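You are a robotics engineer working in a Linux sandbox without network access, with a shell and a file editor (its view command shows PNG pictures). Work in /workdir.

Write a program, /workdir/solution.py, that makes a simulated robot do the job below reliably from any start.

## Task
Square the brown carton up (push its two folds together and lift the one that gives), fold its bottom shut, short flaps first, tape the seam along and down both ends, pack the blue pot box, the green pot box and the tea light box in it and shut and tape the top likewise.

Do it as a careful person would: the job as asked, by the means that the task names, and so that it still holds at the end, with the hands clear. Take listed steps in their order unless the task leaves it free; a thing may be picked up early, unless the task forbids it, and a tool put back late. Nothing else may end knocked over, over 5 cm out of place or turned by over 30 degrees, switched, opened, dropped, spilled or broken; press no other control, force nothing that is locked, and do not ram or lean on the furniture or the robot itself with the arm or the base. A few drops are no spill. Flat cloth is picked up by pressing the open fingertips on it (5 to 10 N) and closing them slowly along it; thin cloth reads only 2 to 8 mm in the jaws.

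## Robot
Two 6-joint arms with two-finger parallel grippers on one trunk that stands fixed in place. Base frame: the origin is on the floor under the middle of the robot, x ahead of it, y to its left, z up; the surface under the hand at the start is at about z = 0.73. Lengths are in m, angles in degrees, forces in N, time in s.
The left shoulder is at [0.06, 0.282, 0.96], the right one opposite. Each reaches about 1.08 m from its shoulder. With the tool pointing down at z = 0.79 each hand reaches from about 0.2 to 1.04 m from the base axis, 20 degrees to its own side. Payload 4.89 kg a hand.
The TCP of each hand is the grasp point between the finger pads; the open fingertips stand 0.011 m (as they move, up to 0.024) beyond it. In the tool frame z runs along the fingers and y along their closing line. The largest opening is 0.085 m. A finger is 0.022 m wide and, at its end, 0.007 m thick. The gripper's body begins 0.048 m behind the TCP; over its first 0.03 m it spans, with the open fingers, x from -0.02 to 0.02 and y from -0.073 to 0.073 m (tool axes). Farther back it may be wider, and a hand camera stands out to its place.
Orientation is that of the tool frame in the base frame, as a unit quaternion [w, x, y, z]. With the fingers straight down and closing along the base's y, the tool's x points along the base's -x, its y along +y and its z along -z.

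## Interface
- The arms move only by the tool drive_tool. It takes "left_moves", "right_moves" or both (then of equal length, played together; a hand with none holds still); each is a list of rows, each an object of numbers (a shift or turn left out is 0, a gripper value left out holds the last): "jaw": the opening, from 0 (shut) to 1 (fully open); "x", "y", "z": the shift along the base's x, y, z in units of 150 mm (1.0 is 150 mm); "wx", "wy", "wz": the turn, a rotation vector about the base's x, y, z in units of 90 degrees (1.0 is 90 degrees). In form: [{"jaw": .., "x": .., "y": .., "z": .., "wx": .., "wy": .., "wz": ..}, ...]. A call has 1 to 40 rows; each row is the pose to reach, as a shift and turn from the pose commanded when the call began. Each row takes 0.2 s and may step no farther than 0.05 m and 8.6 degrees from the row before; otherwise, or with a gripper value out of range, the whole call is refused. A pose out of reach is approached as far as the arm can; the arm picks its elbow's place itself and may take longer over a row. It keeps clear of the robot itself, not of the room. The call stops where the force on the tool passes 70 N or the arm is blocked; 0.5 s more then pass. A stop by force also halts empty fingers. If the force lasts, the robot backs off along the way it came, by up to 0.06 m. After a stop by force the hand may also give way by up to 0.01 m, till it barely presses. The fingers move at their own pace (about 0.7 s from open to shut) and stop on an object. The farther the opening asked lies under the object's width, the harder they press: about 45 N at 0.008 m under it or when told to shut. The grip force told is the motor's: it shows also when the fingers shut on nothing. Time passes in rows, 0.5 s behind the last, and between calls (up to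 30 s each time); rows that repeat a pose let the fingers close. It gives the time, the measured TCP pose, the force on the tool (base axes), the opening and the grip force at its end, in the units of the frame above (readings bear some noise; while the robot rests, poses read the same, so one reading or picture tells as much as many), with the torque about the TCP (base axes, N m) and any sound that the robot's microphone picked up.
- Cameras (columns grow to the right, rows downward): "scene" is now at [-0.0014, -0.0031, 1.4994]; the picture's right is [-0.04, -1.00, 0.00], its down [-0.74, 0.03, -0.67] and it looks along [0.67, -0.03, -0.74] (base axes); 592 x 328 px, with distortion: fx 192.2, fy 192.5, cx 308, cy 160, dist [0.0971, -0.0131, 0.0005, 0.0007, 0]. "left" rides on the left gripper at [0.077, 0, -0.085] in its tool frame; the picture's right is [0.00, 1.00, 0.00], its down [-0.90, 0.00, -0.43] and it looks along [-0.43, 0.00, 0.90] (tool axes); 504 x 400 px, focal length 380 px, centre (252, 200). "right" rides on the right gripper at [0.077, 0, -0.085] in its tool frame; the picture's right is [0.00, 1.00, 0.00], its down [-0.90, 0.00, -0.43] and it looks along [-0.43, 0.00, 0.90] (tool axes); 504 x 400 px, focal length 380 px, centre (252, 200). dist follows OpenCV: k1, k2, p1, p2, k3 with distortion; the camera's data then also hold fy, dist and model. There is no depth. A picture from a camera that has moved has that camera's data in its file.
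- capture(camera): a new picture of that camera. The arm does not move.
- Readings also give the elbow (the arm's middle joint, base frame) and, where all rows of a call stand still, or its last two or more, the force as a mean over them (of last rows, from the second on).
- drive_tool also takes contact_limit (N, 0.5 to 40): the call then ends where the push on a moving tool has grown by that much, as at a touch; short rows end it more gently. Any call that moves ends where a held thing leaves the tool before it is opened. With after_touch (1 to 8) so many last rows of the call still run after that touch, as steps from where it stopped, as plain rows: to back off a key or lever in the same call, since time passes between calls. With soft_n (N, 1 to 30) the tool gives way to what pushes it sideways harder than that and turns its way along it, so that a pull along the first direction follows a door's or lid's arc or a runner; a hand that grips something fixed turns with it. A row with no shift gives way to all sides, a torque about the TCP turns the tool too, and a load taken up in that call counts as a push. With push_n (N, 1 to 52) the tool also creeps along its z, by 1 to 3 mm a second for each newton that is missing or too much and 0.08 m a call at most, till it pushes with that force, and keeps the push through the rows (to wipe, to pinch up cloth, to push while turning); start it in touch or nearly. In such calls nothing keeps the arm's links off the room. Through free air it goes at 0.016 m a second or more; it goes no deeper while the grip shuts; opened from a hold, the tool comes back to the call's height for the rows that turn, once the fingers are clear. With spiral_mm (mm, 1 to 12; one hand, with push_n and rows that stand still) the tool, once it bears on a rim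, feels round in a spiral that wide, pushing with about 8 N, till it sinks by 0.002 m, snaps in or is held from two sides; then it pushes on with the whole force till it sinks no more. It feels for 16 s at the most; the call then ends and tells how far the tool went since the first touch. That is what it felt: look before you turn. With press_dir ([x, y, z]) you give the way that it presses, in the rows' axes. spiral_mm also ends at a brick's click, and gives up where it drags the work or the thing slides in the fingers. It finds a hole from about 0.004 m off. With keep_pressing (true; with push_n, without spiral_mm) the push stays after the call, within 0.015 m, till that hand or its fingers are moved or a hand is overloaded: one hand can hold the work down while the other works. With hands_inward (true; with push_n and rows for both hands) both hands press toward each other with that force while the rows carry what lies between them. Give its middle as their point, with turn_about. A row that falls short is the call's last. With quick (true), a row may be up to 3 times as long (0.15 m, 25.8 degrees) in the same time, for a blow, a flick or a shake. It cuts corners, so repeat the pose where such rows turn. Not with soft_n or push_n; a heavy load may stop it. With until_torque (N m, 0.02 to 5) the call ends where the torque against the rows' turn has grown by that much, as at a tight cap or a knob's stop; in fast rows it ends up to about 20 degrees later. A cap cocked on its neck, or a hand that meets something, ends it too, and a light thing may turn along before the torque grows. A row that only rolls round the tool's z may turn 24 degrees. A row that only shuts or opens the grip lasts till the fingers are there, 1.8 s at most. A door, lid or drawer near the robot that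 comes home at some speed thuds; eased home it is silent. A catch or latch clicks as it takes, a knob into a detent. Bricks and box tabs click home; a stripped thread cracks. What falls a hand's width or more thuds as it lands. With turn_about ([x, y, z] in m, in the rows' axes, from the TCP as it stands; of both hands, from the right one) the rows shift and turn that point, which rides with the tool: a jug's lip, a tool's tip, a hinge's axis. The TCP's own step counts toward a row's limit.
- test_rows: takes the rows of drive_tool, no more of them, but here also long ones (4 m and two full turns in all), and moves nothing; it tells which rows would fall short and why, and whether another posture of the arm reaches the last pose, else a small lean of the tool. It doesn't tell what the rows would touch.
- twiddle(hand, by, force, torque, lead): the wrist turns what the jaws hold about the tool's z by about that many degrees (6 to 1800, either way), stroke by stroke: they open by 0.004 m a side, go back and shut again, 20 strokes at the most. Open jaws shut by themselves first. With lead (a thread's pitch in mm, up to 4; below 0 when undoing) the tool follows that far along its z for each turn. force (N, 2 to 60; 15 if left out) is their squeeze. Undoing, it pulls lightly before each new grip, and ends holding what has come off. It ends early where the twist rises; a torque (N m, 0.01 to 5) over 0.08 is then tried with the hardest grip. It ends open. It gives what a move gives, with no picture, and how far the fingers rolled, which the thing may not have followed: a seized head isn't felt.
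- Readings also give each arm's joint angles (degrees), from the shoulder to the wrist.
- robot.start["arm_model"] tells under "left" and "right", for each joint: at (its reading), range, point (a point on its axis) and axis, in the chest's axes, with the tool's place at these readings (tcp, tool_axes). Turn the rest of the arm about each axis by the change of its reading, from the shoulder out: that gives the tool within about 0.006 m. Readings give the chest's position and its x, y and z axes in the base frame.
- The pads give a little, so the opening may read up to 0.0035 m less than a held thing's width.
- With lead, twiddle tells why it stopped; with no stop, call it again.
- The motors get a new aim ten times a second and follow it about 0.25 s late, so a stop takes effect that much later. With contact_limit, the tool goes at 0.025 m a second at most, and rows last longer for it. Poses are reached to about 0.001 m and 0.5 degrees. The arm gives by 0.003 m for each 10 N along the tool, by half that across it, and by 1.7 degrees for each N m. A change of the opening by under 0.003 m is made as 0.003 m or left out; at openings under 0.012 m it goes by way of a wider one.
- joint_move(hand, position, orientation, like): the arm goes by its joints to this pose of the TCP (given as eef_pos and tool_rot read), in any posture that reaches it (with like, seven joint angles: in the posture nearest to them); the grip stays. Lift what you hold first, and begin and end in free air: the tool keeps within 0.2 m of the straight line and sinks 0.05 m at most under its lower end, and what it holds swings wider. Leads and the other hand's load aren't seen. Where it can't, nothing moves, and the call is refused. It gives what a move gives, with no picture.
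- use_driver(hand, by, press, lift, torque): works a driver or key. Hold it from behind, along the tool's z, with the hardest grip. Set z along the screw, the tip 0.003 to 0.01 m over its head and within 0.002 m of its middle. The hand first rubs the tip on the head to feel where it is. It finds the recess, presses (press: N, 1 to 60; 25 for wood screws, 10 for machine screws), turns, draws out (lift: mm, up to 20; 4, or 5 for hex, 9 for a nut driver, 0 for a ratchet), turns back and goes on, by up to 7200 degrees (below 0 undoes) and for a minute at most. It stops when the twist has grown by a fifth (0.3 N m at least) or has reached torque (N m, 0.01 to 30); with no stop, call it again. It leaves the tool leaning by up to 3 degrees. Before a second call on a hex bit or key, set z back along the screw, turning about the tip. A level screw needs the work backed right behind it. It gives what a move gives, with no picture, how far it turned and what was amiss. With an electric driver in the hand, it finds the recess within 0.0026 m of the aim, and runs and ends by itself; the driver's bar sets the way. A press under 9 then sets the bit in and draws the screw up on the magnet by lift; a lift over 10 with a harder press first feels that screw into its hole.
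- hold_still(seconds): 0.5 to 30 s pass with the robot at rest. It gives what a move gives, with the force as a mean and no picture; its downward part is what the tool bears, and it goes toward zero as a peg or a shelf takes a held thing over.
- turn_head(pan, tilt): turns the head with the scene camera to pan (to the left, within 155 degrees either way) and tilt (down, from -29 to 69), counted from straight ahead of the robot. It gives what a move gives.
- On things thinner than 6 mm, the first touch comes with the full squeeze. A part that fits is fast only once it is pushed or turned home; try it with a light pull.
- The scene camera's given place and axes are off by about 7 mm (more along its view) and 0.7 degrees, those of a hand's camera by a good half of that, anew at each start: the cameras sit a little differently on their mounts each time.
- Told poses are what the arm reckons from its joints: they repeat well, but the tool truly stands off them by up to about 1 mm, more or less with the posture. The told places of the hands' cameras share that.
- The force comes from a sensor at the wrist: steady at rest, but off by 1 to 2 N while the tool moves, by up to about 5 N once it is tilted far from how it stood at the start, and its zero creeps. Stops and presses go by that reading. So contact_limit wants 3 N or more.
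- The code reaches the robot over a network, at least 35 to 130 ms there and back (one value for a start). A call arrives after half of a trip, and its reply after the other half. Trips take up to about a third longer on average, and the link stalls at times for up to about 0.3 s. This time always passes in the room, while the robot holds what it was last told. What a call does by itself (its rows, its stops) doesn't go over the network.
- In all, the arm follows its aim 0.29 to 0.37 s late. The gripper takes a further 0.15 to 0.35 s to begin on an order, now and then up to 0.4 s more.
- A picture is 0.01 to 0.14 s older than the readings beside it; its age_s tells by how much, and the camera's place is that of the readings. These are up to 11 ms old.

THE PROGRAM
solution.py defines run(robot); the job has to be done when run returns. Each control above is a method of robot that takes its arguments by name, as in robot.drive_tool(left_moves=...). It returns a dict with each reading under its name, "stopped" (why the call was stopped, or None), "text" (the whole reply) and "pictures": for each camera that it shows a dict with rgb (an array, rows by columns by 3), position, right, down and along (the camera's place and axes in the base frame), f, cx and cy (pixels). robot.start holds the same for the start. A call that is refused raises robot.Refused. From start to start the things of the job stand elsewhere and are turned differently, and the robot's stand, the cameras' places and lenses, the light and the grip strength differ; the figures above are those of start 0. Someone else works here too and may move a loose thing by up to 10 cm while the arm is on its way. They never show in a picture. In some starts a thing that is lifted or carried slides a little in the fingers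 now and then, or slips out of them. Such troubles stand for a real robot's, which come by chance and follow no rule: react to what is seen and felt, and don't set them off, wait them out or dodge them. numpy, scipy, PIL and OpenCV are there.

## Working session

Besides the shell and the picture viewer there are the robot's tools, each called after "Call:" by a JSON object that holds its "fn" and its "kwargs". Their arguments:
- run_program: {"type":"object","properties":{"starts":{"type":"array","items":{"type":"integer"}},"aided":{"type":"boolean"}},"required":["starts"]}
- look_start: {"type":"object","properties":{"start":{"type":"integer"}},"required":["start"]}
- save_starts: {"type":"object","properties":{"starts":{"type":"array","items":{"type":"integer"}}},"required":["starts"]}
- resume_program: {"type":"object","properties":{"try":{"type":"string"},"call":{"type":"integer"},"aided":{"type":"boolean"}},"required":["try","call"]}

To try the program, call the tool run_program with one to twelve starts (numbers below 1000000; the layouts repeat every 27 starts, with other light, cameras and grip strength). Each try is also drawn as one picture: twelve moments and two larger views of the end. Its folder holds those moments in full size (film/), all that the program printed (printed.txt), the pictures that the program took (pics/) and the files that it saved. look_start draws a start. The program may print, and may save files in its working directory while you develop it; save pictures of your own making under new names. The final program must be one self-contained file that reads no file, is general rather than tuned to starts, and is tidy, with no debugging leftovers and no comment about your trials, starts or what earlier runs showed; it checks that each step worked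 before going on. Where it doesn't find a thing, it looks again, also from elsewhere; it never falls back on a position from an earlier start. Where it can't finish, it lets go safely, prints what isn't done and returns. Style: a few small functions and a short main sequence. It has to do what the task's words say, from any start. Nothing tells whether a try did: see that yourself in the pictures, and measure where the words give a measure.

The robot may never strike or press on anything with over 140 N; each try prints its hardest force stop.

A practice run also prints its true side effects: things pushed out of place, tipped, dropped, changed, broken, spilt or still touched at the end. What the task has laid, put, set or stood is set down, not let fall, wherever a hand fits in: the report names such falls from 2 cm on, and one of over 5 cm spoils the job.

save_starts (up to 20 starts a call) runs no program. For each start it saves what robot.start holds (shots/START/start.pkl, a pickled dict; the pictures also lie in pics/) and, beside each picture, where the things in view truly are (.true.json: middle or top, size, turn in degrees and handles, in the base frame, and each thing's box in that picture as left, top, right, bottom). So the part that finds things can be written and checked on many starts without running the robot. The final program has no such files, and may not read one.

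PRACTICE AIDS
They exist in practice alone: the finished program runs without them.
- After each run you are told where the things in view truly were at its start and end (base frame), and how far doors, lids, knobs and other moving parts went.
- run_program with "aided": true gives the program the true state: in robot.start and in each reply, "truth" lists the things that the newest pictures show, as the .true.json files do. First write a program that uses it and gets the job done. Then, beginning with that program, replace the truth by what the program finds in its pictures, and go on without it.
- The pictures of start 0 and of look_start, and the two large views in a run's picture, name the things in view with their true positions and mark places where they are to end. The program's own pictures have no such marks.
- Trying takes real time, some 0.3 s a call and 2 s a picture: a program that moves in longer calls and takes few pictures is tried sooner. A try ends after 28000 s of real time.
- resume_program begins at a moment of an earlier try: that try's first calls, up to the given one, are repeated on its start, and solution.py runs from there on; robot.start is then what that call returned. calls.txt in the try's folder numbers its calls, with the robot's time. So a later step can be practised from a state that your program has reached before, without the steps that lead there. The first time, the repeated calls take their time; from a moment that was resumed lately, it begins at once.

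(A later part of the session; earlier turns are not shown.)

```bash
cd /workdir; cat src/a_core.py src/b_poses.py
```

```text
import contextlib
import itertools
import re

import cv2
import numpy as np
from scipy.spatial.transform import Rotation

X, Y, Z = np.eye(3)
HANDS = ('left', 'right')
SIDE = {'left': 1, 'right': -1}
JOINT_RANGE = np.array([[-170, 170], [-38, 112], [2, 159], [-66, 273], [-170, 170], [-175, 175]])  # without folding onto itself
BOARD_TOP = 0.742
inv = np.linalg.inv
norm = np.linalg.norm


class Trouble(Exception):
    """A step did not work."""


class Astray(Trouble):
    """A thing is not where it should be: it was moved, or missed, or it slipped out of the fingers."""

    def __init__(self, name, near):
        super().__init__('the %s is not where it should be' % name)
        self.name, self.near = name, near


# ---------------------------------------------------------------- geometry

def unit(v):
    return np.asarray(v, float) / norm(v)


def cross(a, b):
    return np.array([a[1] * b[2] - a[2] * b[1], a[2] * b[0] - a[0] * b[2], a[0] * b[1] - a[1] * b[0]])


def heading(deg):
    return np.array([np.cos(np.radians(deg)), np.sin(np.radians(deg)), 0.0])


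def azimuth(v):
    return np.degrees(np.arctan2(v[1], v[0]))


def wrap(deg, period=360):
    return (deg + period / 2) % period - period / 2


def sind(deg):
    return np.sin(np.radians(deg))


def cosd(deg):
    return np.cos(np.radians(deg))


def pose(p=(0, 0, 0), R=np.eye(3)):
    T = np.eye(4)
    T[:3, :3], T[:3, 3] = R, p
    return T


def shift(x=0.0, y=0.0, z=0.0):
    return pose((x, y, z))


def turn(axis, deg):
    return pose(R=cv2.Rodrigues(unit(axis) * np.radians(deg))[0])


def pointing(z, x):
    """Orientation with its z along z and its x as near to x as can be."""
    z = unit(z)
    x = unit(x - z * (z @ x))
    return pose(R=np.array([x, cross(z, x), z]).T)


def apply(T, p):
    return np.asarray(p, float) @ T[:3, :3].T + T[:3, 3]


def rotvec(A, B):
    """The turn from A to B about base axes, in degrees."""
    return np.degrees(Rotation.from_matrix(B[:3, :3] @ A[:3, :3].T).as_rotvec())


def between(A, B, t):
    R = Rotation.from_rotvec(np.radians(rotvec(A, B)) * t).as_matrix() @ A[:3, :3]
    return pose(A[:3, 3] * (1 - t) + B[:3, 3] * t, R)


def level(T, z):
    """The upright frame at height z under a thing that may lie askew."""
    return shift(*apply(T, 0.03 * Z)[:2], z) @ turn(Z, azimuth(T[:3, 0]))


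def apart(A, B):
    return norm(A[:3, 3] - B[:3, 3])


# ---------------------------------------------------------------- arm model

def shoulder(hand):
    return np.array([0.06, 0.42 * SIDE[hand], 0.96])


def arm_points(hand, q):
    """Tool pose, the arm's joints from shoulder to wrist, and the elbow's axis at joint angles q."""
    s = SIDE[hand]
    out, side = heading(-s * q[0]), s * heading(90 - s * q[0])
    elbow = shoulder(hand) + 0.425 * (sind(q[1]) * out + cosd(q[1]) * Z)
    wrist1 = elbow + 0.392 * (sind(q[1] + q[2]) * out + cosd(q[1] + q[2]) * Z)
    pitch = q[1] + q[2] - q[3]
    axis = cosd(pitch) * out - sind(pitch) * Z
    wrist2 = wrist1 - 0.1333 * side
    wrist3 = wrist2 + 0.1 * axis
    z = -sind(q[4]) * (sind(pitch) * out + cosd(pitch) * Z) - cosd(q[4]) * side
    T = pose(wrist3 + 0.242 * z) @ pointing(z, -axis) @ turn(Z, -s * q[5])
    return T, (shoulder(hand), elbow, wrist1, wrist2, wrist3), side


def joints(hand, T):
    """Joint angles for a tool pose in the arm's usual posture; out of reach, the elbow comes out straight."""
    s, z = SIDE[hand], T[:3, 2]
    d = T[:3, 3] - 0.242 * z - shoulder(hand)
    pan = azimuth(d) + s * np.degrees(np.arcsin(min(1, 0.1333 / norm(d[:2]))))
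    out, left = heading(pan), heading(pan + 90)
    axis = unit(cross(z, left))
    far, high = (d - 0.1 * axis) @ out, (d - 0.1 * axis)[2]
    c = np.clip((far ** 2 + high ** 2 - 0.425 ** 2 - 0.392 ** 2) / (2 * 0.425 * 0.392), -1, 1)
    elbow = np.degrees(np.arccos(c))
    lift = np.degrees(np.arctan2(far, high) - np.arctan2(0.392 * sind(elbow), 0.425 + 0.392 * c))
    pitch = np.degrees(np.arctan2(-axis[2], axis @ out))
    swing = np.degrees(np.arctan2(z @ cross(left, axis), -s * z @ left))
    roll = -s * np.degrees(np.arctan2(T[:3, 0] @ cross(axis, z), -T[:3, 0] @ axis))
    return np.array([-s * pan, lift, elbow, wrap(lift + elbow - pitch - 103) + 103, swing, roll])


def angles(poses):
    return {h: joints(h, T) for h, T in poses.items()}


# ---------------------------------------------------------------- moving

class Arms:
    """Both arms. A dict of hand: tool pose (4 x 4, base frame) is one station; a path is a list of stations."""

    def __init__(self, robot):
        self.robot, self.last = robot, robot.start
        self.aim = {h: self.measured(h) for h in HANDS}
        self.held = {}  # hand: name of what it holds, and the tool's pose in that thing's frame
        self.sounds = []

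    def measured(self, hand):
        w, x, y, z = self.last[hand + '_tool_rot']
        return pose(self.last[hand + '_eef_pos'], Rotation.from_quat([x, y, z, w]).as_matrix())

    def force(self, hand):
        return np.array(self.last[hand + '_force'])

    def width(self, hand):
        return self.last[hand + '_grip_width']

    def _row(self, hand, T, opening):
        step = np.r_[(T[:3, 3] - self.aim[hand][:3, 3]) / 0.15, rotvec(self.aim[hand], T) / 90]
        row = dict(zip(('x', 'y', 'z', 'wx', 'wy', 'wz'), map(float, step)))
        return row if opening is None else dict(row, jaw=float(min(1, opening / 0.085)))

    def _spaced(self, path, step, deg):
        """The path, from the present aim on, cut into rows that are short enough."""
        rows, at = [], self.aim
        for to in path:
            n = max(max(apart(at[h], T) / step, norm(rotvec(at[h], T)) / deg) for h, T in to.items())
            n = max(1, int(np.ceil(n - 1e-6)))
            rows += [{h: between(at[h], T, (i + 1) / n) for h, T in to.items()} for i in range(n)]
            at = to
        return rows

    def _drive(self, rows, opening, limit):
        moves = {h + '_moves': [self._row(h, row[h], opening) for row in rows] for h in rows[0]}
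        self.last = self.robot.drive_tool(**moves, **({'contact_limit': limit} if limit else {}))
        self.sounds += re.findall(r'\b(rip|snap)\b', self.last['text'])
        stop = self.last['stopped'] or ''.join(re.findall('out of reach.*', self.last['text']))
        self.aim.update({h: self.measured(h) for h in HANDS} if stop else rows[-1])
        for hand in list(self.held):
            if self.last[hand + '_grip_force'] < 2 or self.width(hand) < 0.01:
                name, grip = self.held.pop(hand)
                raise Astray(name, level(self.measured(hand) @ inv(grip), BOARD_TOP))
        return stop

    def slide(self, path, opening=None, step=0.015, deg=7.5, limit=None):
        """Go through the stations on straight lines; tells why it stopped, if it did."""
        rows = self._spaced(path, step, deg)
        while rows:
            now = list(itertools.takewhile(lambda row: all(norm(rotvec(self.aim[h], row[h])) < 160 for h in row), rows[:40]))
            stop, done = self._drive(now, opening, limit), len(now)
            if stop:
                harmless = re.search(r'row (\d+)( .*left the tool|: .*short by 0.00\d m and [0-4]\.)', stop)
                if not harmless:
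                    return stop
                done = int(harmless.group(1)) - ('left the tool' in stop)
            rows = self._spaced(rows[done:], 0.049, 8.5)
        return None

    def glide(self, path, *args, **options):
        stop = self.slide(path, *args, **options)
        if stop:
            raise Trouble(stop)

    def swing(self, stations, opening):
        """Go by the joints from the first set of joint angles through the others."""
        path, ts = [], np.linspace(0, 1, 41)
        for a, b in zip(stations, stations[1:]):
            def at(t):
                return {h: arm_points(h, a[h] + (b[h] - a[h]) * t)[0] for h in b}
            fine = [at(t) for t in ts]
            rows = np.cumsum([0] + [max(max(apart(p[h], q[h]) / 0.035, norm(rotvec(p[h], q[h])) / 8) for h in b) + 1e-6
                                    for p, q in zip(fine, fine[1:])])
            path += [at(t) for t in np.interp(np.linspace(0, rows[-1], int(rows[-1]) + 2)[1:], rows, ts)]
        return self.slide(path, opening, step=0.049, deg=8.5)

    def set_fingers(self, hand, opening):
        self.glide([{hand: self.aim[hand]}] * 6, opening)

    def feel(self, station, values, along, newtons):
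        """Step through station(value) until the hands are pushed back, each along its direction, that much harder.

        It gives the value for just that push."""
        self.glide([station(values[0])] * 3)
        free, push = {h: self.force(h) for h in along}, 0.0
        for before, value in zip(values, values[1:]):
            self.glide([station(value)] * 3)
            less, push = push, np.mean([(self.force(h) - free[h]) @ way for h, way in along.items()])
            if push > newtons:
                return np.interp(newtons, [less, push], [before, value])
        raise Trouble('nothing was felt where something should be')


# ---------------------------------------------------------------- the things, and where the hands go on them
# A carton frame has its origin in the middle of the upper face, x along the seam towards the left hand's end, z up.

LENGTH, WIDTH, WALL, FLAP, CARD = 0.2, 0.14, 0.101, 0.07, 0.0035
UPRIGHT, UPENDED = 0.1072, 0.1755  # height of the upper face, with the lower flaps shut and open
FLOOR = 0.004                      # height of the floor inside, between the short flaps
FOLD_STOP = 135                    # how far the folds of the flat carton open
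BOXES = {'blue pot box': (0.054, 0.054, 0.042), 'green pot box': (0.054, 0.054, 0.042),
         'tea light box': (0.12, 0.042, 0.036)}
CAMERA = pose((0.077, 0, -0.085)) @ pointing((-0.43, 0, 0.9), X)
GUN_AXIS = 0.029                   # the gun's frame lies on the board, x from handle to roller
GUN, ROLLER = 'tape gun', np.array([0.139, -0.049, 0.032])
DOWN_THE_END = 0.045               # the tape goes about half way down the end walls


def raised(poses, z):
    return {h: shift(z=z) @ T for h, T in poses.items()}


class Opening:
    """The hands on the two folds of the carton: gives is 1 if the left fold gives, -1 if the right one does."""

    def __init__(self, gives, tilt):
        self.gives, self.tilt = gives, tilt
        self.lower = dict.fromkeys(HANDS, 0.0)  # how much lower each hand goes to just touch the board

    def lying(self, flat, angle, up=0.0):
        """Frame on the diagonal of the carton, which is opened by angle and rests on its lower crease."""
        lifted = np.interp(angle, [0, 15, 50, 180], [0, 0, 25, 90])
        return (flat @ shift(-0.03 * self.gives, 0, 0.0065 + up) @ turn(Y, self.gives * (lifted - angle / 2))
                @ shift(0.03 * self.gives * cosd(angle / 2), 0, 0.17 * sind(angle / 2)))

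    def standing(self, spot, up=0.0):
        """Frame on the diagonal of the carton, which stands on its top flaps."""
        return spot @ turn(Z, 48 * self.gives) @ shift(z=FLAP + WALL / 2 + up) @ turn(X, 90)

    def hands(self, diagonal, angle, squeeze=0.0):
        half = 0.17 * cosd(angle / 2) + CARD * sind(angle / 2) - squeeze
        high = 0.03 * self.gives * sind(angle / 2)
        deep, lean = np.interp(angle, [110, 128], [0, 0.008]), np.interp(angle, [20, 60], [0, 12])
        return {h: diagonal @ shift(s * half, 0, s * high - deep - self.lower[h]) @ turn(Y, s * lean) @ turn(X, -self.tilt)
                @ pointing(-Z, s * X) @ shift(x=0.011, z=-0.024) for h, s in SIDE.items()}


def hinge(carton, hand, long):
    """Frame on the hinge of that hand's flap, x outward."""
    if long:
        return carton @ turn(Z, 90 * SIDE[hand]) @ shift(WIDTH / 2, 0, -CARD)
    return carton @ turn(Z, 90 - 90 * SIDE[hand]) @ shift(LENGTH / 2, 0, -0.0077)


def on_flap(at, angle, lean, radius, gap=0.0, inner=False, spread=False, yaw=0, camera=1):
    """Fingertips on a flap that is folded inward by angle."""
    R = turn(Z, yaw) @ turn(Y, lean) @ pointing(-Z, camera * X)
    normal = np.array([cosd(angle), 0, sind(angle)]) * (-1 if inner else 1)
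    off = (0 if inner else CARD) + gap + abs(normal @ R[:3, :2]) @ [0.011, 0.0495 if spread else 0.007]
    tip = radius * np.array([-sind(angle), 0, cosd(angle)]) + normal * off
    return at @ pose(tip) @ R @ shift(z=-0.011 if spread else -0.024)


def on_short_flaps(carton, angle, gap=0.0):
    lean = np.interp(angle, [100, 150], [20, 0])
    return {h: on_flap(hinge(carton, h, False), angle, lean, 0.045, gap) for h in HANDS}


def in_long_flaps(carton, angle, gap=0.0):
    return {h: on_flap(hinge(carton, h, True), angle, 20, 0.042, gap, inner=True) for h in HANDS}


def on_long_flaps(carton, angle, out=0.0, down=0.0):
    """The hands push against each other, beside the middle, which leaves room for the right hand to hold the seam."""
    radius, lean = np.interp(angle, [-50, -25, 10], [0.05, 0.048, 0.044]), np.interp(angle, [10, 80], [20, 40])
    gap = max(0, 0.025 * sind(-angle - 20)) - down
    return {h: on_flap(hinge(carton @ shift(-0.03), h, True) @ shift(x=out), angle, lean, radius, gap) for h in HANDS}


def only(hand, station):
    return {hand: station[hand]}


def on_second_flap(carton, angle, yaw, gap=0.0, radius=None, along=0.05):
    radius = radius or np.interp(angle, [0, 60], [0.04, 0.045])
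    at = hinge(carton, 'right', True) @ shift(y=along)
    return {'right': on_flap(at, angle, 40, radius, gap, spread=True, yaw=-yaw, camera=-1)}


def on_seam(carton, along, yaw, gap=0.0):
    """The open right hand, one finger on each long flap."""
    return on_second_flap(carton, 90, yaw, gap, 0.077, along)


def on_ends(axis, tilt, squeeze=0.0):
    """Half-open fingertips on the two end walls."""
    return {h: axis @ turn(X, tilt) @ shift(x=s * (LENGTH / 2 + CARD - squeeze)) @ turn(Y, s * 25)
            @ pointing(-Z, s * X) @ shift(x=0.011, z=-0.02) for h, s in SIDE.items()}


def box_grip(name):
    """The tool in a box's frame: from above, across its width, the camera towards its x."""
    length, width, height = BOXES[name]
    return shift(-min(0.012, (length - width) / 2), 0, height + 0.004) @ pointing(-Z, X)


def box_turns(name):
    return [turn(Z, yaw) for yaw in range(0, 360, 90 if BOXES[name][0] == BOXES[name][1] else 180)]


def box_slots(carton, name):
    """Frames for a box in the carton. They are stacked across its middle, where the short flaps swing past."""
    floor = carton @ shift(z=FLOOR - UPRIGHT)
    if name == 'tea light box':
        return [floor @ shift(z=BOXES['blue pot box'][2]) @ turn(Z, yaw) for yaw in (90, -90)]
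    side = 1 if name == 'blue pot box' else -1
    return [floor @ shift(y=-0.032 * side) @ turn(Z, 90 * side)]


# The gun is held by its handle, with the hand leaning back so far that the handle nearly lies on the palm.
GRIPS = {GUN: shift(-0.065, -0.018, GUN_AXIS + 0.003) @ turn(Y, -43) @ pointing(-Z, X), **{name: box_grip(name) for name in BOXES}}


def rolling(carton, along, up, pitch, grip=GRIPS[GUN]):
    """The left hand, with the gun's roller at that place and its handle pitched up from behind."""
    return {'left': carton @ shift(along, 0, up) @ turn(Y, pitch) @ turn(X, -90) @ pose(-ROLLER) @ grip}


def viewing(point, along, distance, up):
    return pose(point - unit(along) * distance) @ pointing(along, up) @ inv(CAMERA)
```

```bash
cd /workdir; cat src/c_plan.py
```

```text
# ---------------------------------------------------------------- room to move

GUN_BALLS = np.array([[-0.14, -0.018, 0.018], [-0.1, -0.018, 0.018], [0.032, 0.01, 0.058], [0.09, -0.03, 0.032], [0.132, -0.043, 0.028]])
GUN_PARTS = [(-0.09, -0.018, (0.13, 0.024, 0.046)), (0.034, 0.01, (0.11, 0.11, 0.058)), (0.09, -0.035, (0.128, 0.056, 0.058))]
BOARD, FLAT, LEAFLET, LEAFLET_LEAN = (0.84, 0.33), (0.34, 0.241), (0.42, 0.297), 26.8
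WORK_AREA, SPREAD = (0.3, 0.25), (0.21, 0.26)
ENOUGH, HEADROOM = 0.025, 1.27
CHANCE = np.random.default_rng(0)


class Bench:
    """Where the things are. The board's x points to the left hand's end."""

    def __init__(self, board, leaflet):
        self.board, self.leaflet = board, leaflet
        self.carton = self.shape = None  # the carton's frame, and its name in the state that it is in
        self.lying = {}                  # name: frame, of the gun and the boxes unless they are in a hand
        self.loads = {}                  # busy hand: what it carries, as balls in its tool frame

    def note(self, name, frame):
        if 'carton' in name:
            self.shape, self.carton = name, frame
        else:
            self.lying[name] = frame
        return frame

    def parts(self, name):
        """Frames and sizes of the blocks that make up a thing."""
        if name == GUN:
            return [(self.lying[GUN] @ shift(x, y), size) for x, y, size in GUN_PARTS]
        if name in BOXES:
            return [(self.lying[name], BOXES[name])]
        height = self.carton[2, 3] - BOARD_TOP + (FLAP if name.startswith(('open', 'half-shut')) else 0)
        footprint = FLAT if 'flat' in name else SPREAD if 'spread' in name else (LENGTH + 0.01, WIDTH + 0.02)
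        return [(level(self.carton, BOARD_TOP), (*footprint, max(height, 0.012)))]

    def from_gun(self, areas):
        return min(gap_between(*part, *area) for part in self.parts(GUN) for area in areas)

    def loose(self, but=None):
        return [part for name in self.lying if name != but for part in self.parts(name)]

    def blocks(self, everything):
        """Things to keep clear of, each as the inverse of its frame and its half size."""
        things = [(self.board @ shift(z=-1.005), (3, 3, 1)), (self.leaflet @ turn(X, LEAFLET_LEAN) @ shift(0, -0.045, -0.15), (0.42, 0.09, 0.3))]
        if everything:
            things += self.loose() + (self.parts(self.shape) if self.shape else [])
        return [(inv(T @ shift(z=size[2] / 2)), np.array(size) / 2) for T, size in things]


def load_balls(name):
    """A thing in the hand, as balls in the tool frame."""
    if name == GUN:
        return np.array([[*apply(inv(GRIPS[GUN]), (x, y, GUN_AXIS)), radius] for x, y, radius in GUN_BALLS])
    length, width, height = BOXES[name]
    return np.array([[*apply(inv(GRIPS[name]), (x * (length - width), 0, height / 2)), 0.036] for x in (-0.5, 0, 0.5)])


def arm_balls(hand, q, load, fingers):
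    """The arm as balls (x, y, z, radius), from the shoulder out; the first 18 end at the wrist, the first 30 at the hand."""
    T, (base, elbow, wrist1, wrist2, wrist3), side = arm_points(hand, q)
    rods = [(base - 0.15 * side, elbow - 0.15 * side, 0.06), (elbow - 0.17 * side, elbow, 0.093), (elbow, wrist1, 0.055),
            (wrist1 + 0.02 * side, wrist2, 0.042), (1.25 * wrist2 - 0.25 * wrist3, wrist3, 0.042)]
    tool = [((0, 0, -0.267), (0, 0, -0.11), 0.042), ((0, -0.045, -0.066), (0, 0.045, -0.066), 0.02),
            ((0, 0, -0.09), (0.07, 0, -0.09), 0.027)]
    if fingers:
        tool += [((0, s * 0.05, -0.04), (0, s * 0.038, 0.008), 0.013) for s in (-1, 1)]
    ends = np.array([(*a, r, *b, r) for a, b, r in rods] + [(*apply(T, a), r, *apply(T, b), r) for a, b, r in tool])
    t = np.linspace(0, 1, 6)[:, None, None]
    balls = (ends[:, :4] * (1 - t) + ends[:, 4:] * t).transpose(1, 0, 2).reshape(-1, 4)
    return balls if load is None else np.vstack([balls, np.c_[apply(T, load[:, :3]), load[:, 3]]])


def from_trunk(x, y, z, radius):
    """The trunk is a beam with a shoulder at each end; over its middle there is more room."""
    return (np.maximum(x - np.where((z > 1) & (abs(y) < 0.2), 0, 0.07), abs(y) - 0.52) - radius).min()


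def margins(qs, blocks, loads, fingers=False, resting=()):
    """Distances of the arms to the ends of their reach, to the trunk, to the headroom, to the blocks and to each other."""
    found, arms = [], list(resting)
    for hand, q in qs.items():
        balls = arm_balls(hand, q, loads.get(hand), fingers)
        arms.append(balls)
        found += [0.817 * (1 - cosd(q[2] / 2)) - 0.004, 0.006 * (q[:, None] - JOINT_RANGE).dot([[1, 0], [0, -1]]).min(),
                  0.004 * (82 - abs(abs(q[4]) - 90)), from_trunk(*balls[18:].T), HEADROOM - balls[-6:, 2].max()]
        found += [(norm(np.maximum(abs(apply(T, balls[:, :3])) - half, 0), axis=1) - balls[:, 3]).min() for T, half in blocks]
    for a, b in itertools.combinations(arms, 2):
        gaps = norm(a[:, None, :3] - b[:, :3], axis=2) - a[:, None, 3] - b[:, 3]
        found += [part.min() for part in (gaps[:30], gaps[30:], gaps[:, :30], gaps[:, 30:])]
    return np.array(found)


def least_room(bench, stations, loads={}, needed=0.0):
    """The room at the tightest of the stations; it gives up as soon as that is under what is needed."""
    blocks, least = bench.blocks(False), ENOUGH
    for station in stations:
        least = min(least, *margins(angles(station), blocks, loads))
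        if least <= needed:
            break
    return least


def route(bench, start, goal):
    """Joint angles to go through: directly, or over the things, or by a detour that is searched at random."""
    blocks = bench.blocks(True)
    resting = [arm_balls(h, q, bench.loads.get(h), True) for h, q in start.items() if h not in goal]
    first, last = (np.array([qs[h] for h in goal]) for qs in (start, goal))

    def room_at(q):
        return margins(dict(zip(goal, q)), blocks, bench.loads, True, resting)

    def clear(*way):
        between_them = [a + (b - a) * t for a, b in zip(way, way[1:]) for t in np.linspace(0, 1, int(abs(a - b).max() / 2.5) + 3)[1:]]
        return all((room_at(q) > needed).all() for q in CHANCE.permutation(between_them))

    def lifted(q, z):
        return np.array([joints(h, shift(z=z) @ arm_points(h, one)[0]) for h, one in zip(goal, q)])

    def shortened(way):
        skip = next((i for i in range(len(way) - 1, 1, -1) if clear(way[0], way[i])), 1)
        return way if len(way) < 3 else way[:1] + shortened(way[skip:])

    def taut(way):
        for i in list(range(1, len(way) - 1)) * 12:
            q = way[i] + ((way[i - 1] + way[i + 1]) / 2 - way[i]) * CHANCE.random(first.shape) ** 2
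            way[i] = q if clear(way[i - 1], q, way[i + 1]) else way[i]
        return way

    most = np.minimum(room_at(first), room_at(last)) - 0.003
    wanted = np.r_[np.full(len(most) - 4, ENOUGH), np.full(4, 0.04)]
    needed, trees = np.minimum(most, wanted), ([[first]], [[last]])
    for z in (0, 0.05, 0.1, 0.16):
        way = [first, lifted(first, z), lifted(last, z), last]
        if clear(*way):
            return [dict(zip(goal, q)) for q in shortened(way)]
    for attempt in range(4000):
        needed = np.minimum(most, wanted * (1 - attempt / 6000))
        q = first + (last - first) * CHANCE.random() + CHANCE.normal(0, min(30, attempt / 4), first.shape)
        grown, other = trees[attempt % 2], trees[1 - attempt % 2]
        way = min(grown, key=lambda way: norm(way[-1] - q))
        q = way[-1] + (q - way[-1]) * min(1, 15 / (abs(q - way[-1]).max() + 1e-9))
        if clear(way[-1], q):
            grown.append(way + [q])
            rest = min(other, key=lambda way: norm(way[-1] - q))
            if clear(q, rest[-1]):
                way = way + [q] + rest[::-1]
                return [dict(zip(goal, q)) for q in taut(shortened(way[::-1] if attempt % 2 else way))]
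    raise Trouble('there is no free way for the arm')


def gap_between(A, size_a, B, size_b):
    """Distance of two rectangles on the board; below 0 where they overlap."""
    axes = np.vstack([A[:2, :2].T, B[:2, :2].T])
    reach = abs(axes @ A[:2, :2]) @ np.array(size_a[:2]) / 2 + abs(axes @ B[:2, :2]) @ np.array(size_b[:2]) / 2
    return (abs(axes @ (A[:2, 3] - B[:2, 3])) - reach).max()


def overhang(bench, T, size):
    on_board = inv(bench.board) @ T
    return max(0, *(abs(on_board[:2, 3]) + abs(on_board[:2, :2]) @ np.array(size[:2]) / 2 - np.array(BOARD) / 2))


# ---------------------------------------------------------------- choosing places and postures

def best(options, score):
    """The option with the highest score, and that score; of equals, the first."""
    scores = [score(option) for option in options]
    return options[int(np.argmax(scores))], max(scores)


def holding_yaw(bench, carton):
    """How the right hand is best turned while it holds the flaps for the tape."""
    def score(yaw):
        first, second = on_seam(carton, 0.05, yaw), on_seam(carton, -0.045, yaw)
        taping = [{**rolling(carton, *place), **first} for place in ((-0.135, -DOWN_THE_END, 70), (-0.115, 0.019, 70), (-0.04, 0.009, 70))]
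        taping += [{**rolling(carton, *place), **second} for place in ((0.124, -DOWN_THE_END, 145), (0.085, 0.011, 120), (0.16, 0.03, 130))]
        shut = on_long_flaps(carton, 90)
        folding = [{**shut, **on_second_flap(carton, -20, yaw, 0.035)}, raised(first, 0.05), {**shut, **first}]
        least = least_room(bench, taping, {'left': load_balls(GUN)})
        return least if least <= 0 else min(least, least_room(bench, folding))
    return best([20, 35, 50], score)


def tipping_tilt(bench, spot):
    """The hands' tilt from which the carton is best tipped by a quarter turn."""
    def score(tilt):
        return least_room(bench, (on_ends(spot @ shift(z=z), tilt + more, squeeze)
                                  for more in (0, 90, 10, 20, 30, 45) for z, squeeze in ((0.0735, -0.04), (0.125, 0))))
    return best([-45, -55, -35, -65], score)


def spot_room(bench, spot, opening, needed):
    """The room for the whole job with the carton standing there."""
    low, high = spot @ shift(z=UPRIGHT), spot @ shift(z=UPENDED)
    stations = [in_long_flaps(low, -100), on_long_flaps(low, -50, 0.035), raised(in_long_flaps(low, 0, 0.016), 0.05),
                opening.hands(opening.standing(spot, 0.14), FOLD_STOP), opening.hands(opening.standing(spot), 50, -0.01)]
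    for carton in (high, low):
        stations += [on_long_flaps(carton, 0, 0.035), on_long_flaps(carton, 90), on_short_flaps(carton, 120), on_short_flaps(carton, 150),
                     raised(on_short_flaps(carton, 0, 0.025), 0.05)]
    least = least_room(bench, stations, needed=needed)
    for choose, frame in ((holding_yaw, high), (holding_yaw, low), (tipping_tilt, spot)):
        if least > needed:
            least = min(least, choose(bench, frame)[1])
    return least


def opening_area(flat):
    """The flat carton, and the room for the leaning hands at its folds."""
    return [(flat, FLAT), (flat @ shift(y=0.04), (FLAT[0] + 0.11, 0.13))]


def hand_gap(name, box, carton):
    """Distance of the hand and its camera from the spread carton while it takes a box."""
    hand = box @ GRIPS[name]
    return min(gap_between(hand, (0.05, 0.145), carton, SPREAD), gap_between(hand @ shift(0.03), (0.15, 0.085), carton, SPREAD))


def box_gap(name, box, areas, spot):
    """How far a box keeps out of the areas, and of the way of the work at that spot."""
    gaps = [gap_between(box, BOXES[name], *area) for area in [*areas, (spot, WORK_AREA)]]
    return min(*gaps, max(hand_gap(name, box @ turned, spot) for turned in box_turns(name)) - 0.005)


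def in_the_way(bench, areas, spot):
    return [name for name in BOXES if box_gap(name, bench.lying[name], areas, spot) < 0]


def choose_spot(bench, opening):
    """Where on the board to work: with room for the arms, and with few boxes to set aside."""
    def cost(spot):
        return 0.002 * len(in_the_way(bench, [], spot)) + 0.2 * overhang(bench, spot, (LENGTH + 0.02, WIDTH + 0.02))
    spots = [bench.board @ shift(x, y) @ turn(Z, yaw) for yaw in (0, -8, 8, -16, -26, -32, -38, -45)
             for y in (0.04, 0.02, 0.06, 0, 0.08, -0.03, -0.055, -0.075) for x in np.arange(0.06, -0.34, -0.022)]
    chosen, top = None, -0.02
    for price, spot in sorted(zip(map(cost, spots), spots), key=lambda pair: pair[0]):
        needed = max(0, top + price)
        if needed < ENOUGH - 0.001 and bench.from_gun([(spot, WORK_AREA)]) > 0.01:
            room = spot_room(bench, spot, opening, needed)
            if room > needed:
                chosen, top = spot, room - price
    if chosen is None:
        raise Trouble('no place on the board is within reach of both hands')
    return chosen


def choose_opening(bench, flat, gives):
    """The nearest place at which the flat carton can be opened, and how."""
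    def score(option):
        place, opening = option
        stations = [opening.hands(opening.lying(place, angle, up), angle, squeeze)
                    for angle, up, squeeze in ((0, 0, -0.015), (0, 0.07, -0.015), (FOLD_STOP, 0.06, 0))]
        cost = 0.1 * apart(place, flat) + 0.01 * (apart(place, flat) > 0) + 0.0003 * (30 - opening.tilt)
        return min(least_room(bench, stations), ENOUGH + bench.from_gun(opening_area(place)[1:])) - cost
    steps = (0, -0.03, 0.03, -0.06, 0.06, -0.1, 0.1)
    return best([(pose(bench.board[:3, :3] @ [x, y, 0]) @ flat, Opening(gives, tilt))
                 for x in steps for y in steps for tilt in (30, 20)], score)[0]


def choose_grip(bench, name, places):
    """Hand, frame of the box to take it by, and place to bring it to, with most room for fingers and arm."""
    grip, here = GRIPS[name], bench.lying[name]

    def score(option):
        hand, box, place = option
        beside = [gap_between(box @ grip, (0.022, BOXES[name][1] + 0.036), *thing) for thing in bench.loose(but=name)]
        least = least_room(bench, [{hand: shift(z=z) @ T @ grip} for T, z in ((box, 0), (box, 0.1), (place, 0), (place, 0.18))])
        if 'spread' in bench.shape:
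            least = min(least, 0.005 + hand_gap(name, box, bench.carton))
        return min([least] + [0.012 + gap for gap in beside]) - 0.001 * norm(shoulder(hand) - box[:3, 3])
    return best([(hand, here @ turned, place) for hand in HANDS for turned in box_turns(name) for place in places], score)[0]


def choose_view(bench, hands, point, distance, skip=0, among=HANDS):
    """A pose from which a hand's camera looks down on the point, near to how the arm stands."""
    def cost(station):
        (hand, q), = angles(station).items()
        return abs(q - hands[hand]).max() / 100 + 2 * (1 + (station[hand] @ CAMERA)[2, 2]) - 200 * min(
            ENOUGH, *margins({hand: q}, blocks, {}, True, [arms[h] for h in hands if h != hand]))
    blocks, arms = bench.blocks(True), {h: arm_balls(h, q, bench.loads.get(h), True) for h, q in hands.items()}
    views = [{hand: viewing(point, slant * heading(a) - Z, distance, heading(b))} for hand in among if hand not in bench.loads
             for slant, a in [(0, 0)] + [(0.4, a) for a in range(0, 360, 60)] for b in range(0, 360, 45)]
    return sorted(views, key=cost)[skip]


def free_places(bench, name, areas, spot):
    """Places on the board or on the table behind it where a box is in nobody's way, the best first."""
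    size, here = BOXES[name], bench.lying[name]
    others = areas + bench.loose(but=name) + [(bench.leaflet @ shift(y=-0.03), (0.42, 0.193))]
    places = [bench.board @ shift(x, y) @ turn(Z, yaw) for x in np.arange(-0.39, 0.4, 0.02)
              for y in np.linspace(-0.135, 0.135, 13) for yaw in (0, 90)]
    places = [T for T in places if overhang(bench, T, size) < 0.001]
    places += [bench.board @ shift(x, -0.205, -0.012) for x in np.arange(-0.35, 0.36, 0.02)]
    places = [T for T in places if norm(T[:2, 3]) < 0.88]
    gaps = [min(0.035, box_gap(name, T, others, spot)) for T in places]
    ranked = sorted(zip(places, gaps), key=lambda pair: apart(pair[0], here) - 20 * pair[1])
    if ranked[0][1] < 0:
        raise Trouble('there is no room to set the %s aside' % name)
    return [T @ turned for T, gap in ranked[:6] if gap > ranked[0][1] - 0.01 for turned in box_turns(name)]
```

```bash
cd /workdir; cat src/e_steps.py
```

```text
# ---------------------------------------------------------------- the steps

NEAR, FAR = 0.03, 0.11           # how far around its last place a thing is sought
HOLDING_DOWN = np.zeros((0, 4))  # the load of a hand that is busy but carries nothing


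class Job:
    def __init__(self, robot):
        self.robot, self.arms = robot, Arms(robot)
        self.eyes = Eyes(robot, self.arms)
        self.bench = None
        self.spot = self.opening = self.yaw = None  # where to work, how to open the carton, how to hold its seam
        self.homes = {}                             # name: where a thing was taken from, until it is put down
        self.clamped = False                        # whether the carton hangs between the two hands

    # ---- getting about and looking

    def stand(self):
        return angles({h: self.arms.measured(h) for h in HANDS})

    def travel(self, station, opening=None):
        """Bring the hands there through free air."""
        for _ in range(3):
            self.arms.aim.update({h: self.arms.measured(h) for h in station})
            stop = self.arms.swing(route(self.bench, self.stand(), angles(station)), opening)
            if not stop or all(apart(self.arms.aim[h], T) < 0.02 and norm(rotvec(self.arms.aim[h], T)) < 6 for h, T in station.items()):
                return
        raise Trouble(stop)

    def rest(self, hands=HANDS):
        self.travel({h: pose((0.45, 0.45 * SIDE[h], 1.05)) @ pointing(-Z, -X) for h in hands})

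    def locate(self, name, guess, reach=FAR):
        """Find a thing from above; where it does not show, look from elsewhere and from farther off."""
        self.bench.note(name, guess)
        for attempt in range(5):
            distance = (0.42 if 'flat' in name else 0.32) + 0.04 * attempt
            view = choose_view(self.bench, self.stand(), guess[:3, 3], distance, 3 * attempt)
            self.travel(view, 0.085)
            found = self.eyes.find(name, guess, view, reach * (1 + attempt / 2))
            if found is not None:
                return self.bench.note(name, level(found, guess[2, 3]))
        raise Trouble('the %s is not to be seen' % name)

    def confirm(self, name, frame, hands):
        """See from where the hands are that a thing is in its place, and just where."""
        seen = self.eyes.find(name, frame, hands, NEAR)
        if seen is None or apart(level(seen, 0), level(frame, 0)) > 0.018:
            raise Astray(name, frame)
        return self.bench.note(name, seen)

    def approach(self, station, opening):
        """Go to station(carton), and make sure of the carton from there."""
        self.travel(station(self.bench.carton), opening)
        return self.confirm(self.bench.shape, self.bench.carton, HANDS)

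    def persist(self, step, *args):
        """Do a step; if a thing goes astray, find it and begin the step anew."""
        for _ in range(3):
            try:
                return step(*args)
            except Astray as lost:
                self.bench.loads = {h: balls for h, balls in self.bench.loads.items() if not len(balls)}
                self.locate(lost.name, lost.near)
        return step(*args)

    def survey(self):
        """Find the board with the head, then the things on it with the hands."""
        self.bench = self.eyes.glance()
        for pan, tilt in ((15, 45), (-20, 45), (40, 50), (0, 35)):
            if self.bench is None:
                self.robot.turn_head(pan=pan, tilt=tilt)
                self.bench = self.eyes.glance()
        if self.bench is None:
            raise Trouble('the board is not to be seen')
        for x, y, distance in ((0.2, -0.04, 0.55), (0.3, 0.03, 0.45), (0.1, 0.03, 0.45), (0.25, -0.1, 0.5)):
            for hand in HANDS:
                point = apply(self.bench.board, (x * SIDE[hand], y, 0))
                self.travel(choose_view(self.bench, self.stand(), point, distance, among=[hand]), 0.085)
            missing = self.eyes.survey(self.bench)
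            if not missing:
                return
        raise Trouble('not to be seen: ' + ', '.join(missing))

    # ---- taking and putting down

    def take(self, name, hand, frame):
        arms, bench, grip = self.arms, self.bench, GRIPS[name]
        width, squeeze = (0.022, 0.022) if name == GUN else (BOXES[name][1], 0.004)

        def station(frame, back):
            return {hand: frame @ grip @ shift(z=-back)}
        self.travel(station(frame, 0.085), width + 0.024)
        seen = self.confirm(name, frame, [hand])
        askew = seen[2, 2] < cosd(8) and least_room(bench, [station(seen, 0), station(seen, 0.085)]) > 0.005
        frame = seen if askew else level(seen, seen[2, 3])
        arms.glide([station(frame, 0.07), station(frame, 0.04)])
        blocked = arms.slide([station(frame, 0)], limit=8)
        if not blocked:
            arms.set_fingers(hand, width - squeeze)
        if blocked or abs(arms.width(hand) - width) > 0.006:
            arms.set_fingers(hand, width + 0.024)
            arms.glide([station(frame, 0.085)])
            raise Astray(name, frame)
        del bench.lying[name]
        self.homes.setdefault(name, level(frame, frame[2, 3]))
        arms.held[hand], bench.loads[hand] = (name, grip), load_balls(name)
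        arms.glide([raised(station(frame, 0), 0.085)])

    def grip(self, hand):
        """See how the thing sits in the fingers."""
        name, grip = self.arms.held[hand]
        seen = self.eyes.held(name, hand)
        self.arms.held[hand] = name, grip if seen is None else seen
        return self.arms.held[hand][1]

    def put_down(self, hand, place, over=0.085):
        arms, (name, grip) = self.arms, self.arms.held[hand]
        self.travel({hand: shift(z=over) @ place @ grip})
        grip = self.grip(hand)

        def station(z):
            return {hand: shift(z=z) @ place @ grip}
        arms.glide([station(over), station(0.016)], limit=6)
        z = arms.feel(station, [0.016, *np.arange(0.008, -0.02, -0.002)], {hand: Z}, 4 if name == GUN else 2.5)
        del arms.held[hand], self.bench.loads[hand]
        self.bench.note(name, place)
        arms.glide([station(z)] * 5, arms.width(hand) + (0.028 if name == GUN else 0.008))
        arms.glide([station(0.03)], step=0.01)
        arms.glide([station(over)], step=0.025)
        if self.eyes.find(name, place, [hand], NEAR) is None and apart(self.locate(name, place), place) > NEAR:
            raise Astray(name, place)
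        del self.homes[name]

    def carry(self, name, places, over=0.085):
        hand, box, place = choose_grip(self.bench, name, places)
        self.rest([h for h in HANDS if h != hand])
        self.take(name, hand, box)
        self.put_down(hand, place, over)

    # ---- squaring up

    def flat(self):
        return facing(self.bench.carton, self.bench.board[:3, 0])

    def drag(self, flat, place):
        """Slide the flat carton along under the fingertips."""
        def station(frame, z, hand, yaw):
            return {hand: frame @ shift(z=0.022 + z) @ turn(Z, yaw) @ pointing(-Z, X)}
        way, _ = best(list(itertools.product(HANDS, range(0, 360, 90))),
                      lambda way: least_room(self.bench, [station(T, z, *way) for T in (flat, place) for z in (0, 0.06)]))
        self.travel(station(flat, 0.06, *way), 0.085)
        z = self.arms.feel(lambda z: station(flat, z, *way), np.arange(0.012, -0.015, -0.003), {way[0]: Z}, 10)
        self.arms.glide([station(place, z, *way), station(place, 0.06, *way)], step=0.01)
        self.locate('flat carton', place @ inv(flat) @ self.bench.carton)

    def make_room(self):
        """Choose where to open the carton and where to work on it, and clear both places."""
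        bench = self.bench
        gives = np.sign(self.locate('flat carton', bench.carton)[:3, 0] @ bench.board[:3, 0])
        place, self.opening = choose_opening(bench, self.flat(), gives)
        self.spot = choose_spot(bench, self.opening)
        areas = opening_area(self.flat()) + opening_area(place)
        for name in in_the_way(bench, areas, self.spot):
            self.persist(self.carry, name, free_places(bench, name, areas, self.spot))
        if apart(place, self.flat()) > 0:
            self.drag(self.flat(), place)

    def square_up(self):
        """Push the folds together, lift the one that gives until the carton is wide open, and stand it on end."""
        self.make_room()
        arms, hands, lying = self.arms, self.opening.hands, self.opening.lying
        self.approach(lambda _: hands(lying(self.flat(), 0, 0.07), 0, -0.012), 0)
        flat = self.flat()
        beside, outward = hands(lying(flat, 0), 0, -0.012), {h: s * flat[:3, 0] for h, s in SIDE.items()}
        arms.glide([raised(beside, 0.025)])
        arms.glide([beside], limit=8)
        arms.glide([raised(beside, -0.0055)] * 3)
        self.opening.lower = {h: beside[h][2, 3] - arms.measured(h)[2, 3] - 0.0004 for h in HANDS}
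        firm = arms.feel(lambda d: hands(lying(flat, 0), 0, d), [-0.012, *np.arange(-0.002, 0.02, 0.003)], outward, 25)
        arms.glide([hands(lying(flat, a, np.interp(a, [20, 50], [0, 0.002])), a, np.interp(a, [8, 30, 60], [firm, 0.003, 0]))
                    for a in np.arange(2.5, 131, 2.5)], step=0.03)
        wide = lying(flat, FOLD_STOP, 0.002)
        firm = arms.feel(lambda d: hands(wide, FOLD_STOP, d), np.arange(-0.002, 0.014, 0.002), outward, 13)
        self.clamped, high = True, self.opening.standing(self.spot, 0.14)
        arms.glide([hands(between(shift(z=0.06) @ wide, high, t), FOLD_STOP, firm) for t in np.linspace(0, 1, 16)], step=0.025)
        up = arms.feel(lambda z: hands(self.opening.standing(self.spot, z), FOLD_STOP, firm),
                       np.arange(0.015, -0.02, -0.003), dict.fromkeys(HANDS, Z), 1.5)
        self.clamped, down = False, self.opening.standing(self.spot, up)
        arms.glide([hands(down, a) for a in range(FOLD_STOP, 45, -5)] + [hands(down, 50, -0.01)])
        self.locate('open carton', self.spot @ shift(z=UPENDED))

    # ---- flaps

    def fold_short_flaps(self):
        """Bend both in as far as they go, so that they stay shut when they spring back."""
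        arms = self.arms
        carton = self.approach(lambda c: raised(on_short_flaps(c, 0, 0.025), 0.05), 0)
        arms.glide([on_short_flaps(carton, 0, 0.025)] + [on_short_flaps(carton, a) for a in range(0, 162, 7)], limit=20)
        end = arms.feel(lambda a: on_short_flaps(carton, a), np.arange(165, 198, 4), {h: -s * carton[:3, 0] for h, s in SIDE.items()}, 3)
        arms.glide([on_short_flaps(carton, a) for a in np.linspace(end, 70, 10)] + [raised(on_short_flaps(carton, 70), 0.08)], step=0.025)
        self.bench.note(self.bench.shape.replace('open', 'half-shut'), carton)

    def press_seam(self, along, newtons):
        carton = self.bench.carton
        self.arms.feel(lambda gap: on_seam(carton, along, self.yaw, gap), [0.006, *np.arange(-0.002, -0.025, -0.003)], {'right': Z}, newtons)
        self.bench.loads['right'] = HOLDING_DOWN

    def let_go_of_seam(self, along):
        off = raised(on_seam(self.bench.carton, along, self.yaw), 0.045)
        self.arms.glide([off, {'right': pose(-0.11 * self.bench.carton[:3, 1] + 0.03 * Z) @ off['right']}], step=0.025)
        del self.bench.loads['right']

    def fold_long_flaps(self):
        """Fold both; the left hand keeps one down while the right hand turns, and then holds both."""
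        arms, first = self.arms, -50 if 'spread' in self.bench.shape else 0
        carton = self.approach(lambda c: on_long_flaps(c, first, 0.035), 0)
        self.yaw, _ = holding_yaw(self.bench, carton)
        arms.glide([on_long_flaps(carton, a) for a in range(first, 91, 10)], limit=20)
        self.bench.note('half-shut carton', carton)
        arms.feel(lambda down: only('left', on_long_flaps(carton, 90, down=down)), np.arange(0, 0.025, 0.003), {'left': Z}, 4)
        arms.glide([only('right', on_long_flaps(carton, a, out)) for a, out in ((70, 0), (50, 0), (30, 0), (10, 0.035))], step=0.025)
        self.travel(on_second_flap(carton, -20, self.yaw, 0.035), 0.085)
        arms.glide([on_second_flap(carton, a, self.yaw) for a in range(10, 81, 10)]
                   + [on_second_flap(carton, 90, self.yaw, 0.004, 0.05), on_seam(carton, 0.05, self.yaw, 0.006)], limit=20)
        self.press_seam(0.05, 11)
        arms.glide([only('left', raised(on_long_flaps(carton, a, out), z)) for a, out, z in ((90, 0, 0.02), (60, 0.04, 0.03))], step=0.025)
        self.locate('shut carton', carton, NEAR)

    def spread_long_flaps(self):
        """Bend the long flaps outward, out of the way of the hand that packs."""
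        carton = self.approach(lambda c: raised(in_long_flaps(c, 0, 0.016), 0.05), 0)
        self.arms.glide([in_long_flaps(carton, 0, 0.016)] + [in_long_flaps(carton, a) for a in range(-10, -101, -10)], limit=15)
        self.arms.glide([in_long_flaps(carton, a) for a in range(-90, -19, 10)] + [raised(in_long_flaps(carton, -20), 0.06)], step=0.025)
        self.bench.note('open carton spread', carton)

    # ---- tape

    def roller_at(self, along, up, pitch):
        return rolling(self.bench.carton, along, up, pitch, self.arms.held['left'][1])

    def roll(self, *places):
        self.arms.glide([self.roller_at(*place) for place in (*places, places[-1])], step=0.008, deg=4)

    def roll_on_top(self, up, *places):
        """Roll along the seam, aiming a little under where the roller finds it."""
        for along, pitch in places:
            self.roll((along, up, pitch))
            gun = inv(self.bench.carton) @ self.arms.measured('left') @ inv(self.arms.held['left'][1])
            up = apply(gun, ROLLER)[2] - np.interp(pitch, [70, 120], [0.0055, 0.0035])
        return up

    def start_tape(self):
        """Roll up the right end and onto the seam; gives the roller's height there."""
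        arms = self.arms
        for _ in range(3):
            self.travel(self.roller_at(-0.138, -0.03, 70))
            self.grip('left')
            arms.sounds.clear()
            near = arms.feel(lambda s: self.roller_at(s, -DOWN_THE_END, 70), [-0.135, *np.arange(-0.122, -0.09, 0.003)],
                             {'left': -self.bench.carton[:3, 0]}, 6)
            self.roll((near, 0.019, 70))
            up = arms.feel(lambda up: self.roller_at(near + 0.008, up, 70), np.arange(0.019, -0.004, -0.002), {'left': Z}, 6)
            up = self.roll_on_top(up, (-0.07, 70), (-0.04, 70))
            if 'rip' in arms.sounds:
                return up
            self.roll((-0.04, 0.05, 70))
        raise Trouble('no tape comes off the roll')

    def end_tape(self, up):
        """Roll over the edge and down the left end, and tilt the blade onto the tape."""
        self.roll((0.095, up + 0.001, 125), (0.105, up + 0.001, 130), (0.115, up - 0.002, 135), (0.122, up - 0.008, 140))
        far = self.arms.feel(lambda s: self.roller_at(s, up - 0.018, 145), np.arange(0.124, 0.095, -0.002),
                             {'left': self.bench.carton[:3, 0]}, 5.5)
        self.roll((far, -DOWN_THE_END, 145))
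        for pitch in range(141, 104, -4):
            self.roll((far, -DOWN_THE_END, pitch))
            if self.arms.sounds[-1] == 'snap':
                return self.roll((far + 0.04, -DOWN_THE_END, pitch), (far + 0.05, 0, pitch))
        raise Trouble('the blade does not cut the tape')

    def tape(self):
        """The right hand holds the seam shut ahead of the roller, and then behind it."""
        bench = self.bench
        self.take(GUN, 'left', bench.lying[GUN])
        if 'right' in bench.loads:
            up = self.start_tape()
            self.let_go_of_seam(0.05)
            up = self.roll_on_top(up, (-0.01, 73), (0.02, 82), (0.045, 93), (0.065, 106), (0.085, 120))
            self.travel(raised(on_seam(bench.carton, -0.045, self.yaw), 0.04))
            self.press_seam(-0.045, 14)
            self.end_tape(up)
            self.let_go_of_seam(-0.045)
        self.put_down('left', self.homes[GUN])
        bench.note('shut carton', self.locate('taped carton', bench.carton))

    # ---- turning over, packing, leaving

    def tip(self, spot, tilt, was, start, end):
        """Take the carton by its ends, at its middle, and tip it by a quarter turn."""
        arms, outward = self.arms, {h: s * spot[:3, 0] for h, s in SIDE.items()}
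        arms.glide([on_ends(spot @ shift(z=start), t, -0.03) for t in np.linspace(was, tilt, 12)], step=0.03)
        firm = arms.feel(lambda d: on_ends(spot @ shift(z=start), tilt, d), [-0.012, *np.arange(-0.002, 0.014, 0.002)], outward, 14)
        self.clamped = True
        arms.glide([on_ends(spot @ shift(z=0.125), tilt + t, firm) for t in np.linspace(0, 90, 14)], step=0.02)
        z = arms.feel(lambda z: on_ends(spot @ shift(z=z), tilt + 90, firm), end + np.arange(0.012, -0.015, -0.003),
                      dict.fromkeys(HANDS, Z), 2)
        self.clamped = False
        arms.glide([on_ends(spot @ shift(z=z), tilt + 90, -0.03)])

    def turn_over(self):
        standing, lying = UPENDED / 2, (WIDTH + 2 * CARD) / 2
        tilt, _ = tipping_tilt(self.bench, level(self.bench.carton, BOARD_TOP))
        spot = level(self.approach(lambda c: on_ends(c @ shift(z=-standing), tilt + 45, -0.04), 0.043), BOARD_TOP)
        self.tip(spot, tilt, tilt + 45, standing, lying)
        self.tip(spot, tilt, tilt + 90, lying, standing)
        self.arms.glide([on_ends(spot @ shift(z=standing), tilt + t, -0.04) for t in (90, 75, 60, 45)], step=0.03)
        self.locate('open carton', spot @ shift(z=UPRIGHT))

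    def pack(self, name):
        carton = self.locate(self.bench.shape, self.bench.carton)
        if gap_between(self.bench.lying[name], BOXES[name], carton, (LENGTH, WIDTH)) > 0:
            slots = box_slots(carton, name)
            self.carry(name, slots, carton[2, 3] + FLAP + 0.02 - slots[0][2, 3])

    def let_go(self):
        """Set down whatever is held, and take the hands away."""
        arms = self.arms
        if self.clamped:
            arms.slide([raised(arms.aim, -0.2)], limit=5)
        for hand in HANDS:
            arms.slide([{hand: shift(z=0.03) @ arms.aim[hand] @ shift(z=-0.03)}], limit=20)
        for hand, (name, _) in list(arms.held.items()):
            self.put_down(hand, self.homes[name])
        self.rest()


def run(robot):
    job = Job(robot)
    shut = [('fold the short flaps', job.fold_short_flaps), ('fold the long flaps', job.fold_long_flaps), ('tape the seam', job.tape)]
    steps = [('find the things', job.survey), ('square the carton up', job.square_up),
             *((what + ' of the bottom', step) for what, step in shut),
             ('turn the carton over', job.turn_over), ('spread the long flaps', job.spread_long_flaps),
             *(('pack the ' + name, job.pack, name) for name in BOXES),
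             *((what + ' of the top', step) for what, step in shut), ('take the hands away', job.rest)]
    try:
        while steps:
            job.persist(*steps[0][1:])
            steps.pop(0)
    except (Trouble, robot.Refused) as trouble:
        print('Stopped: %s. Not done: %s.' % (trouble, ', '.join(step[0] for step in steps)))
        with contextlib.suppress(Trouble, robot.Refused):
            if job.bench:
                job.let_go()
```

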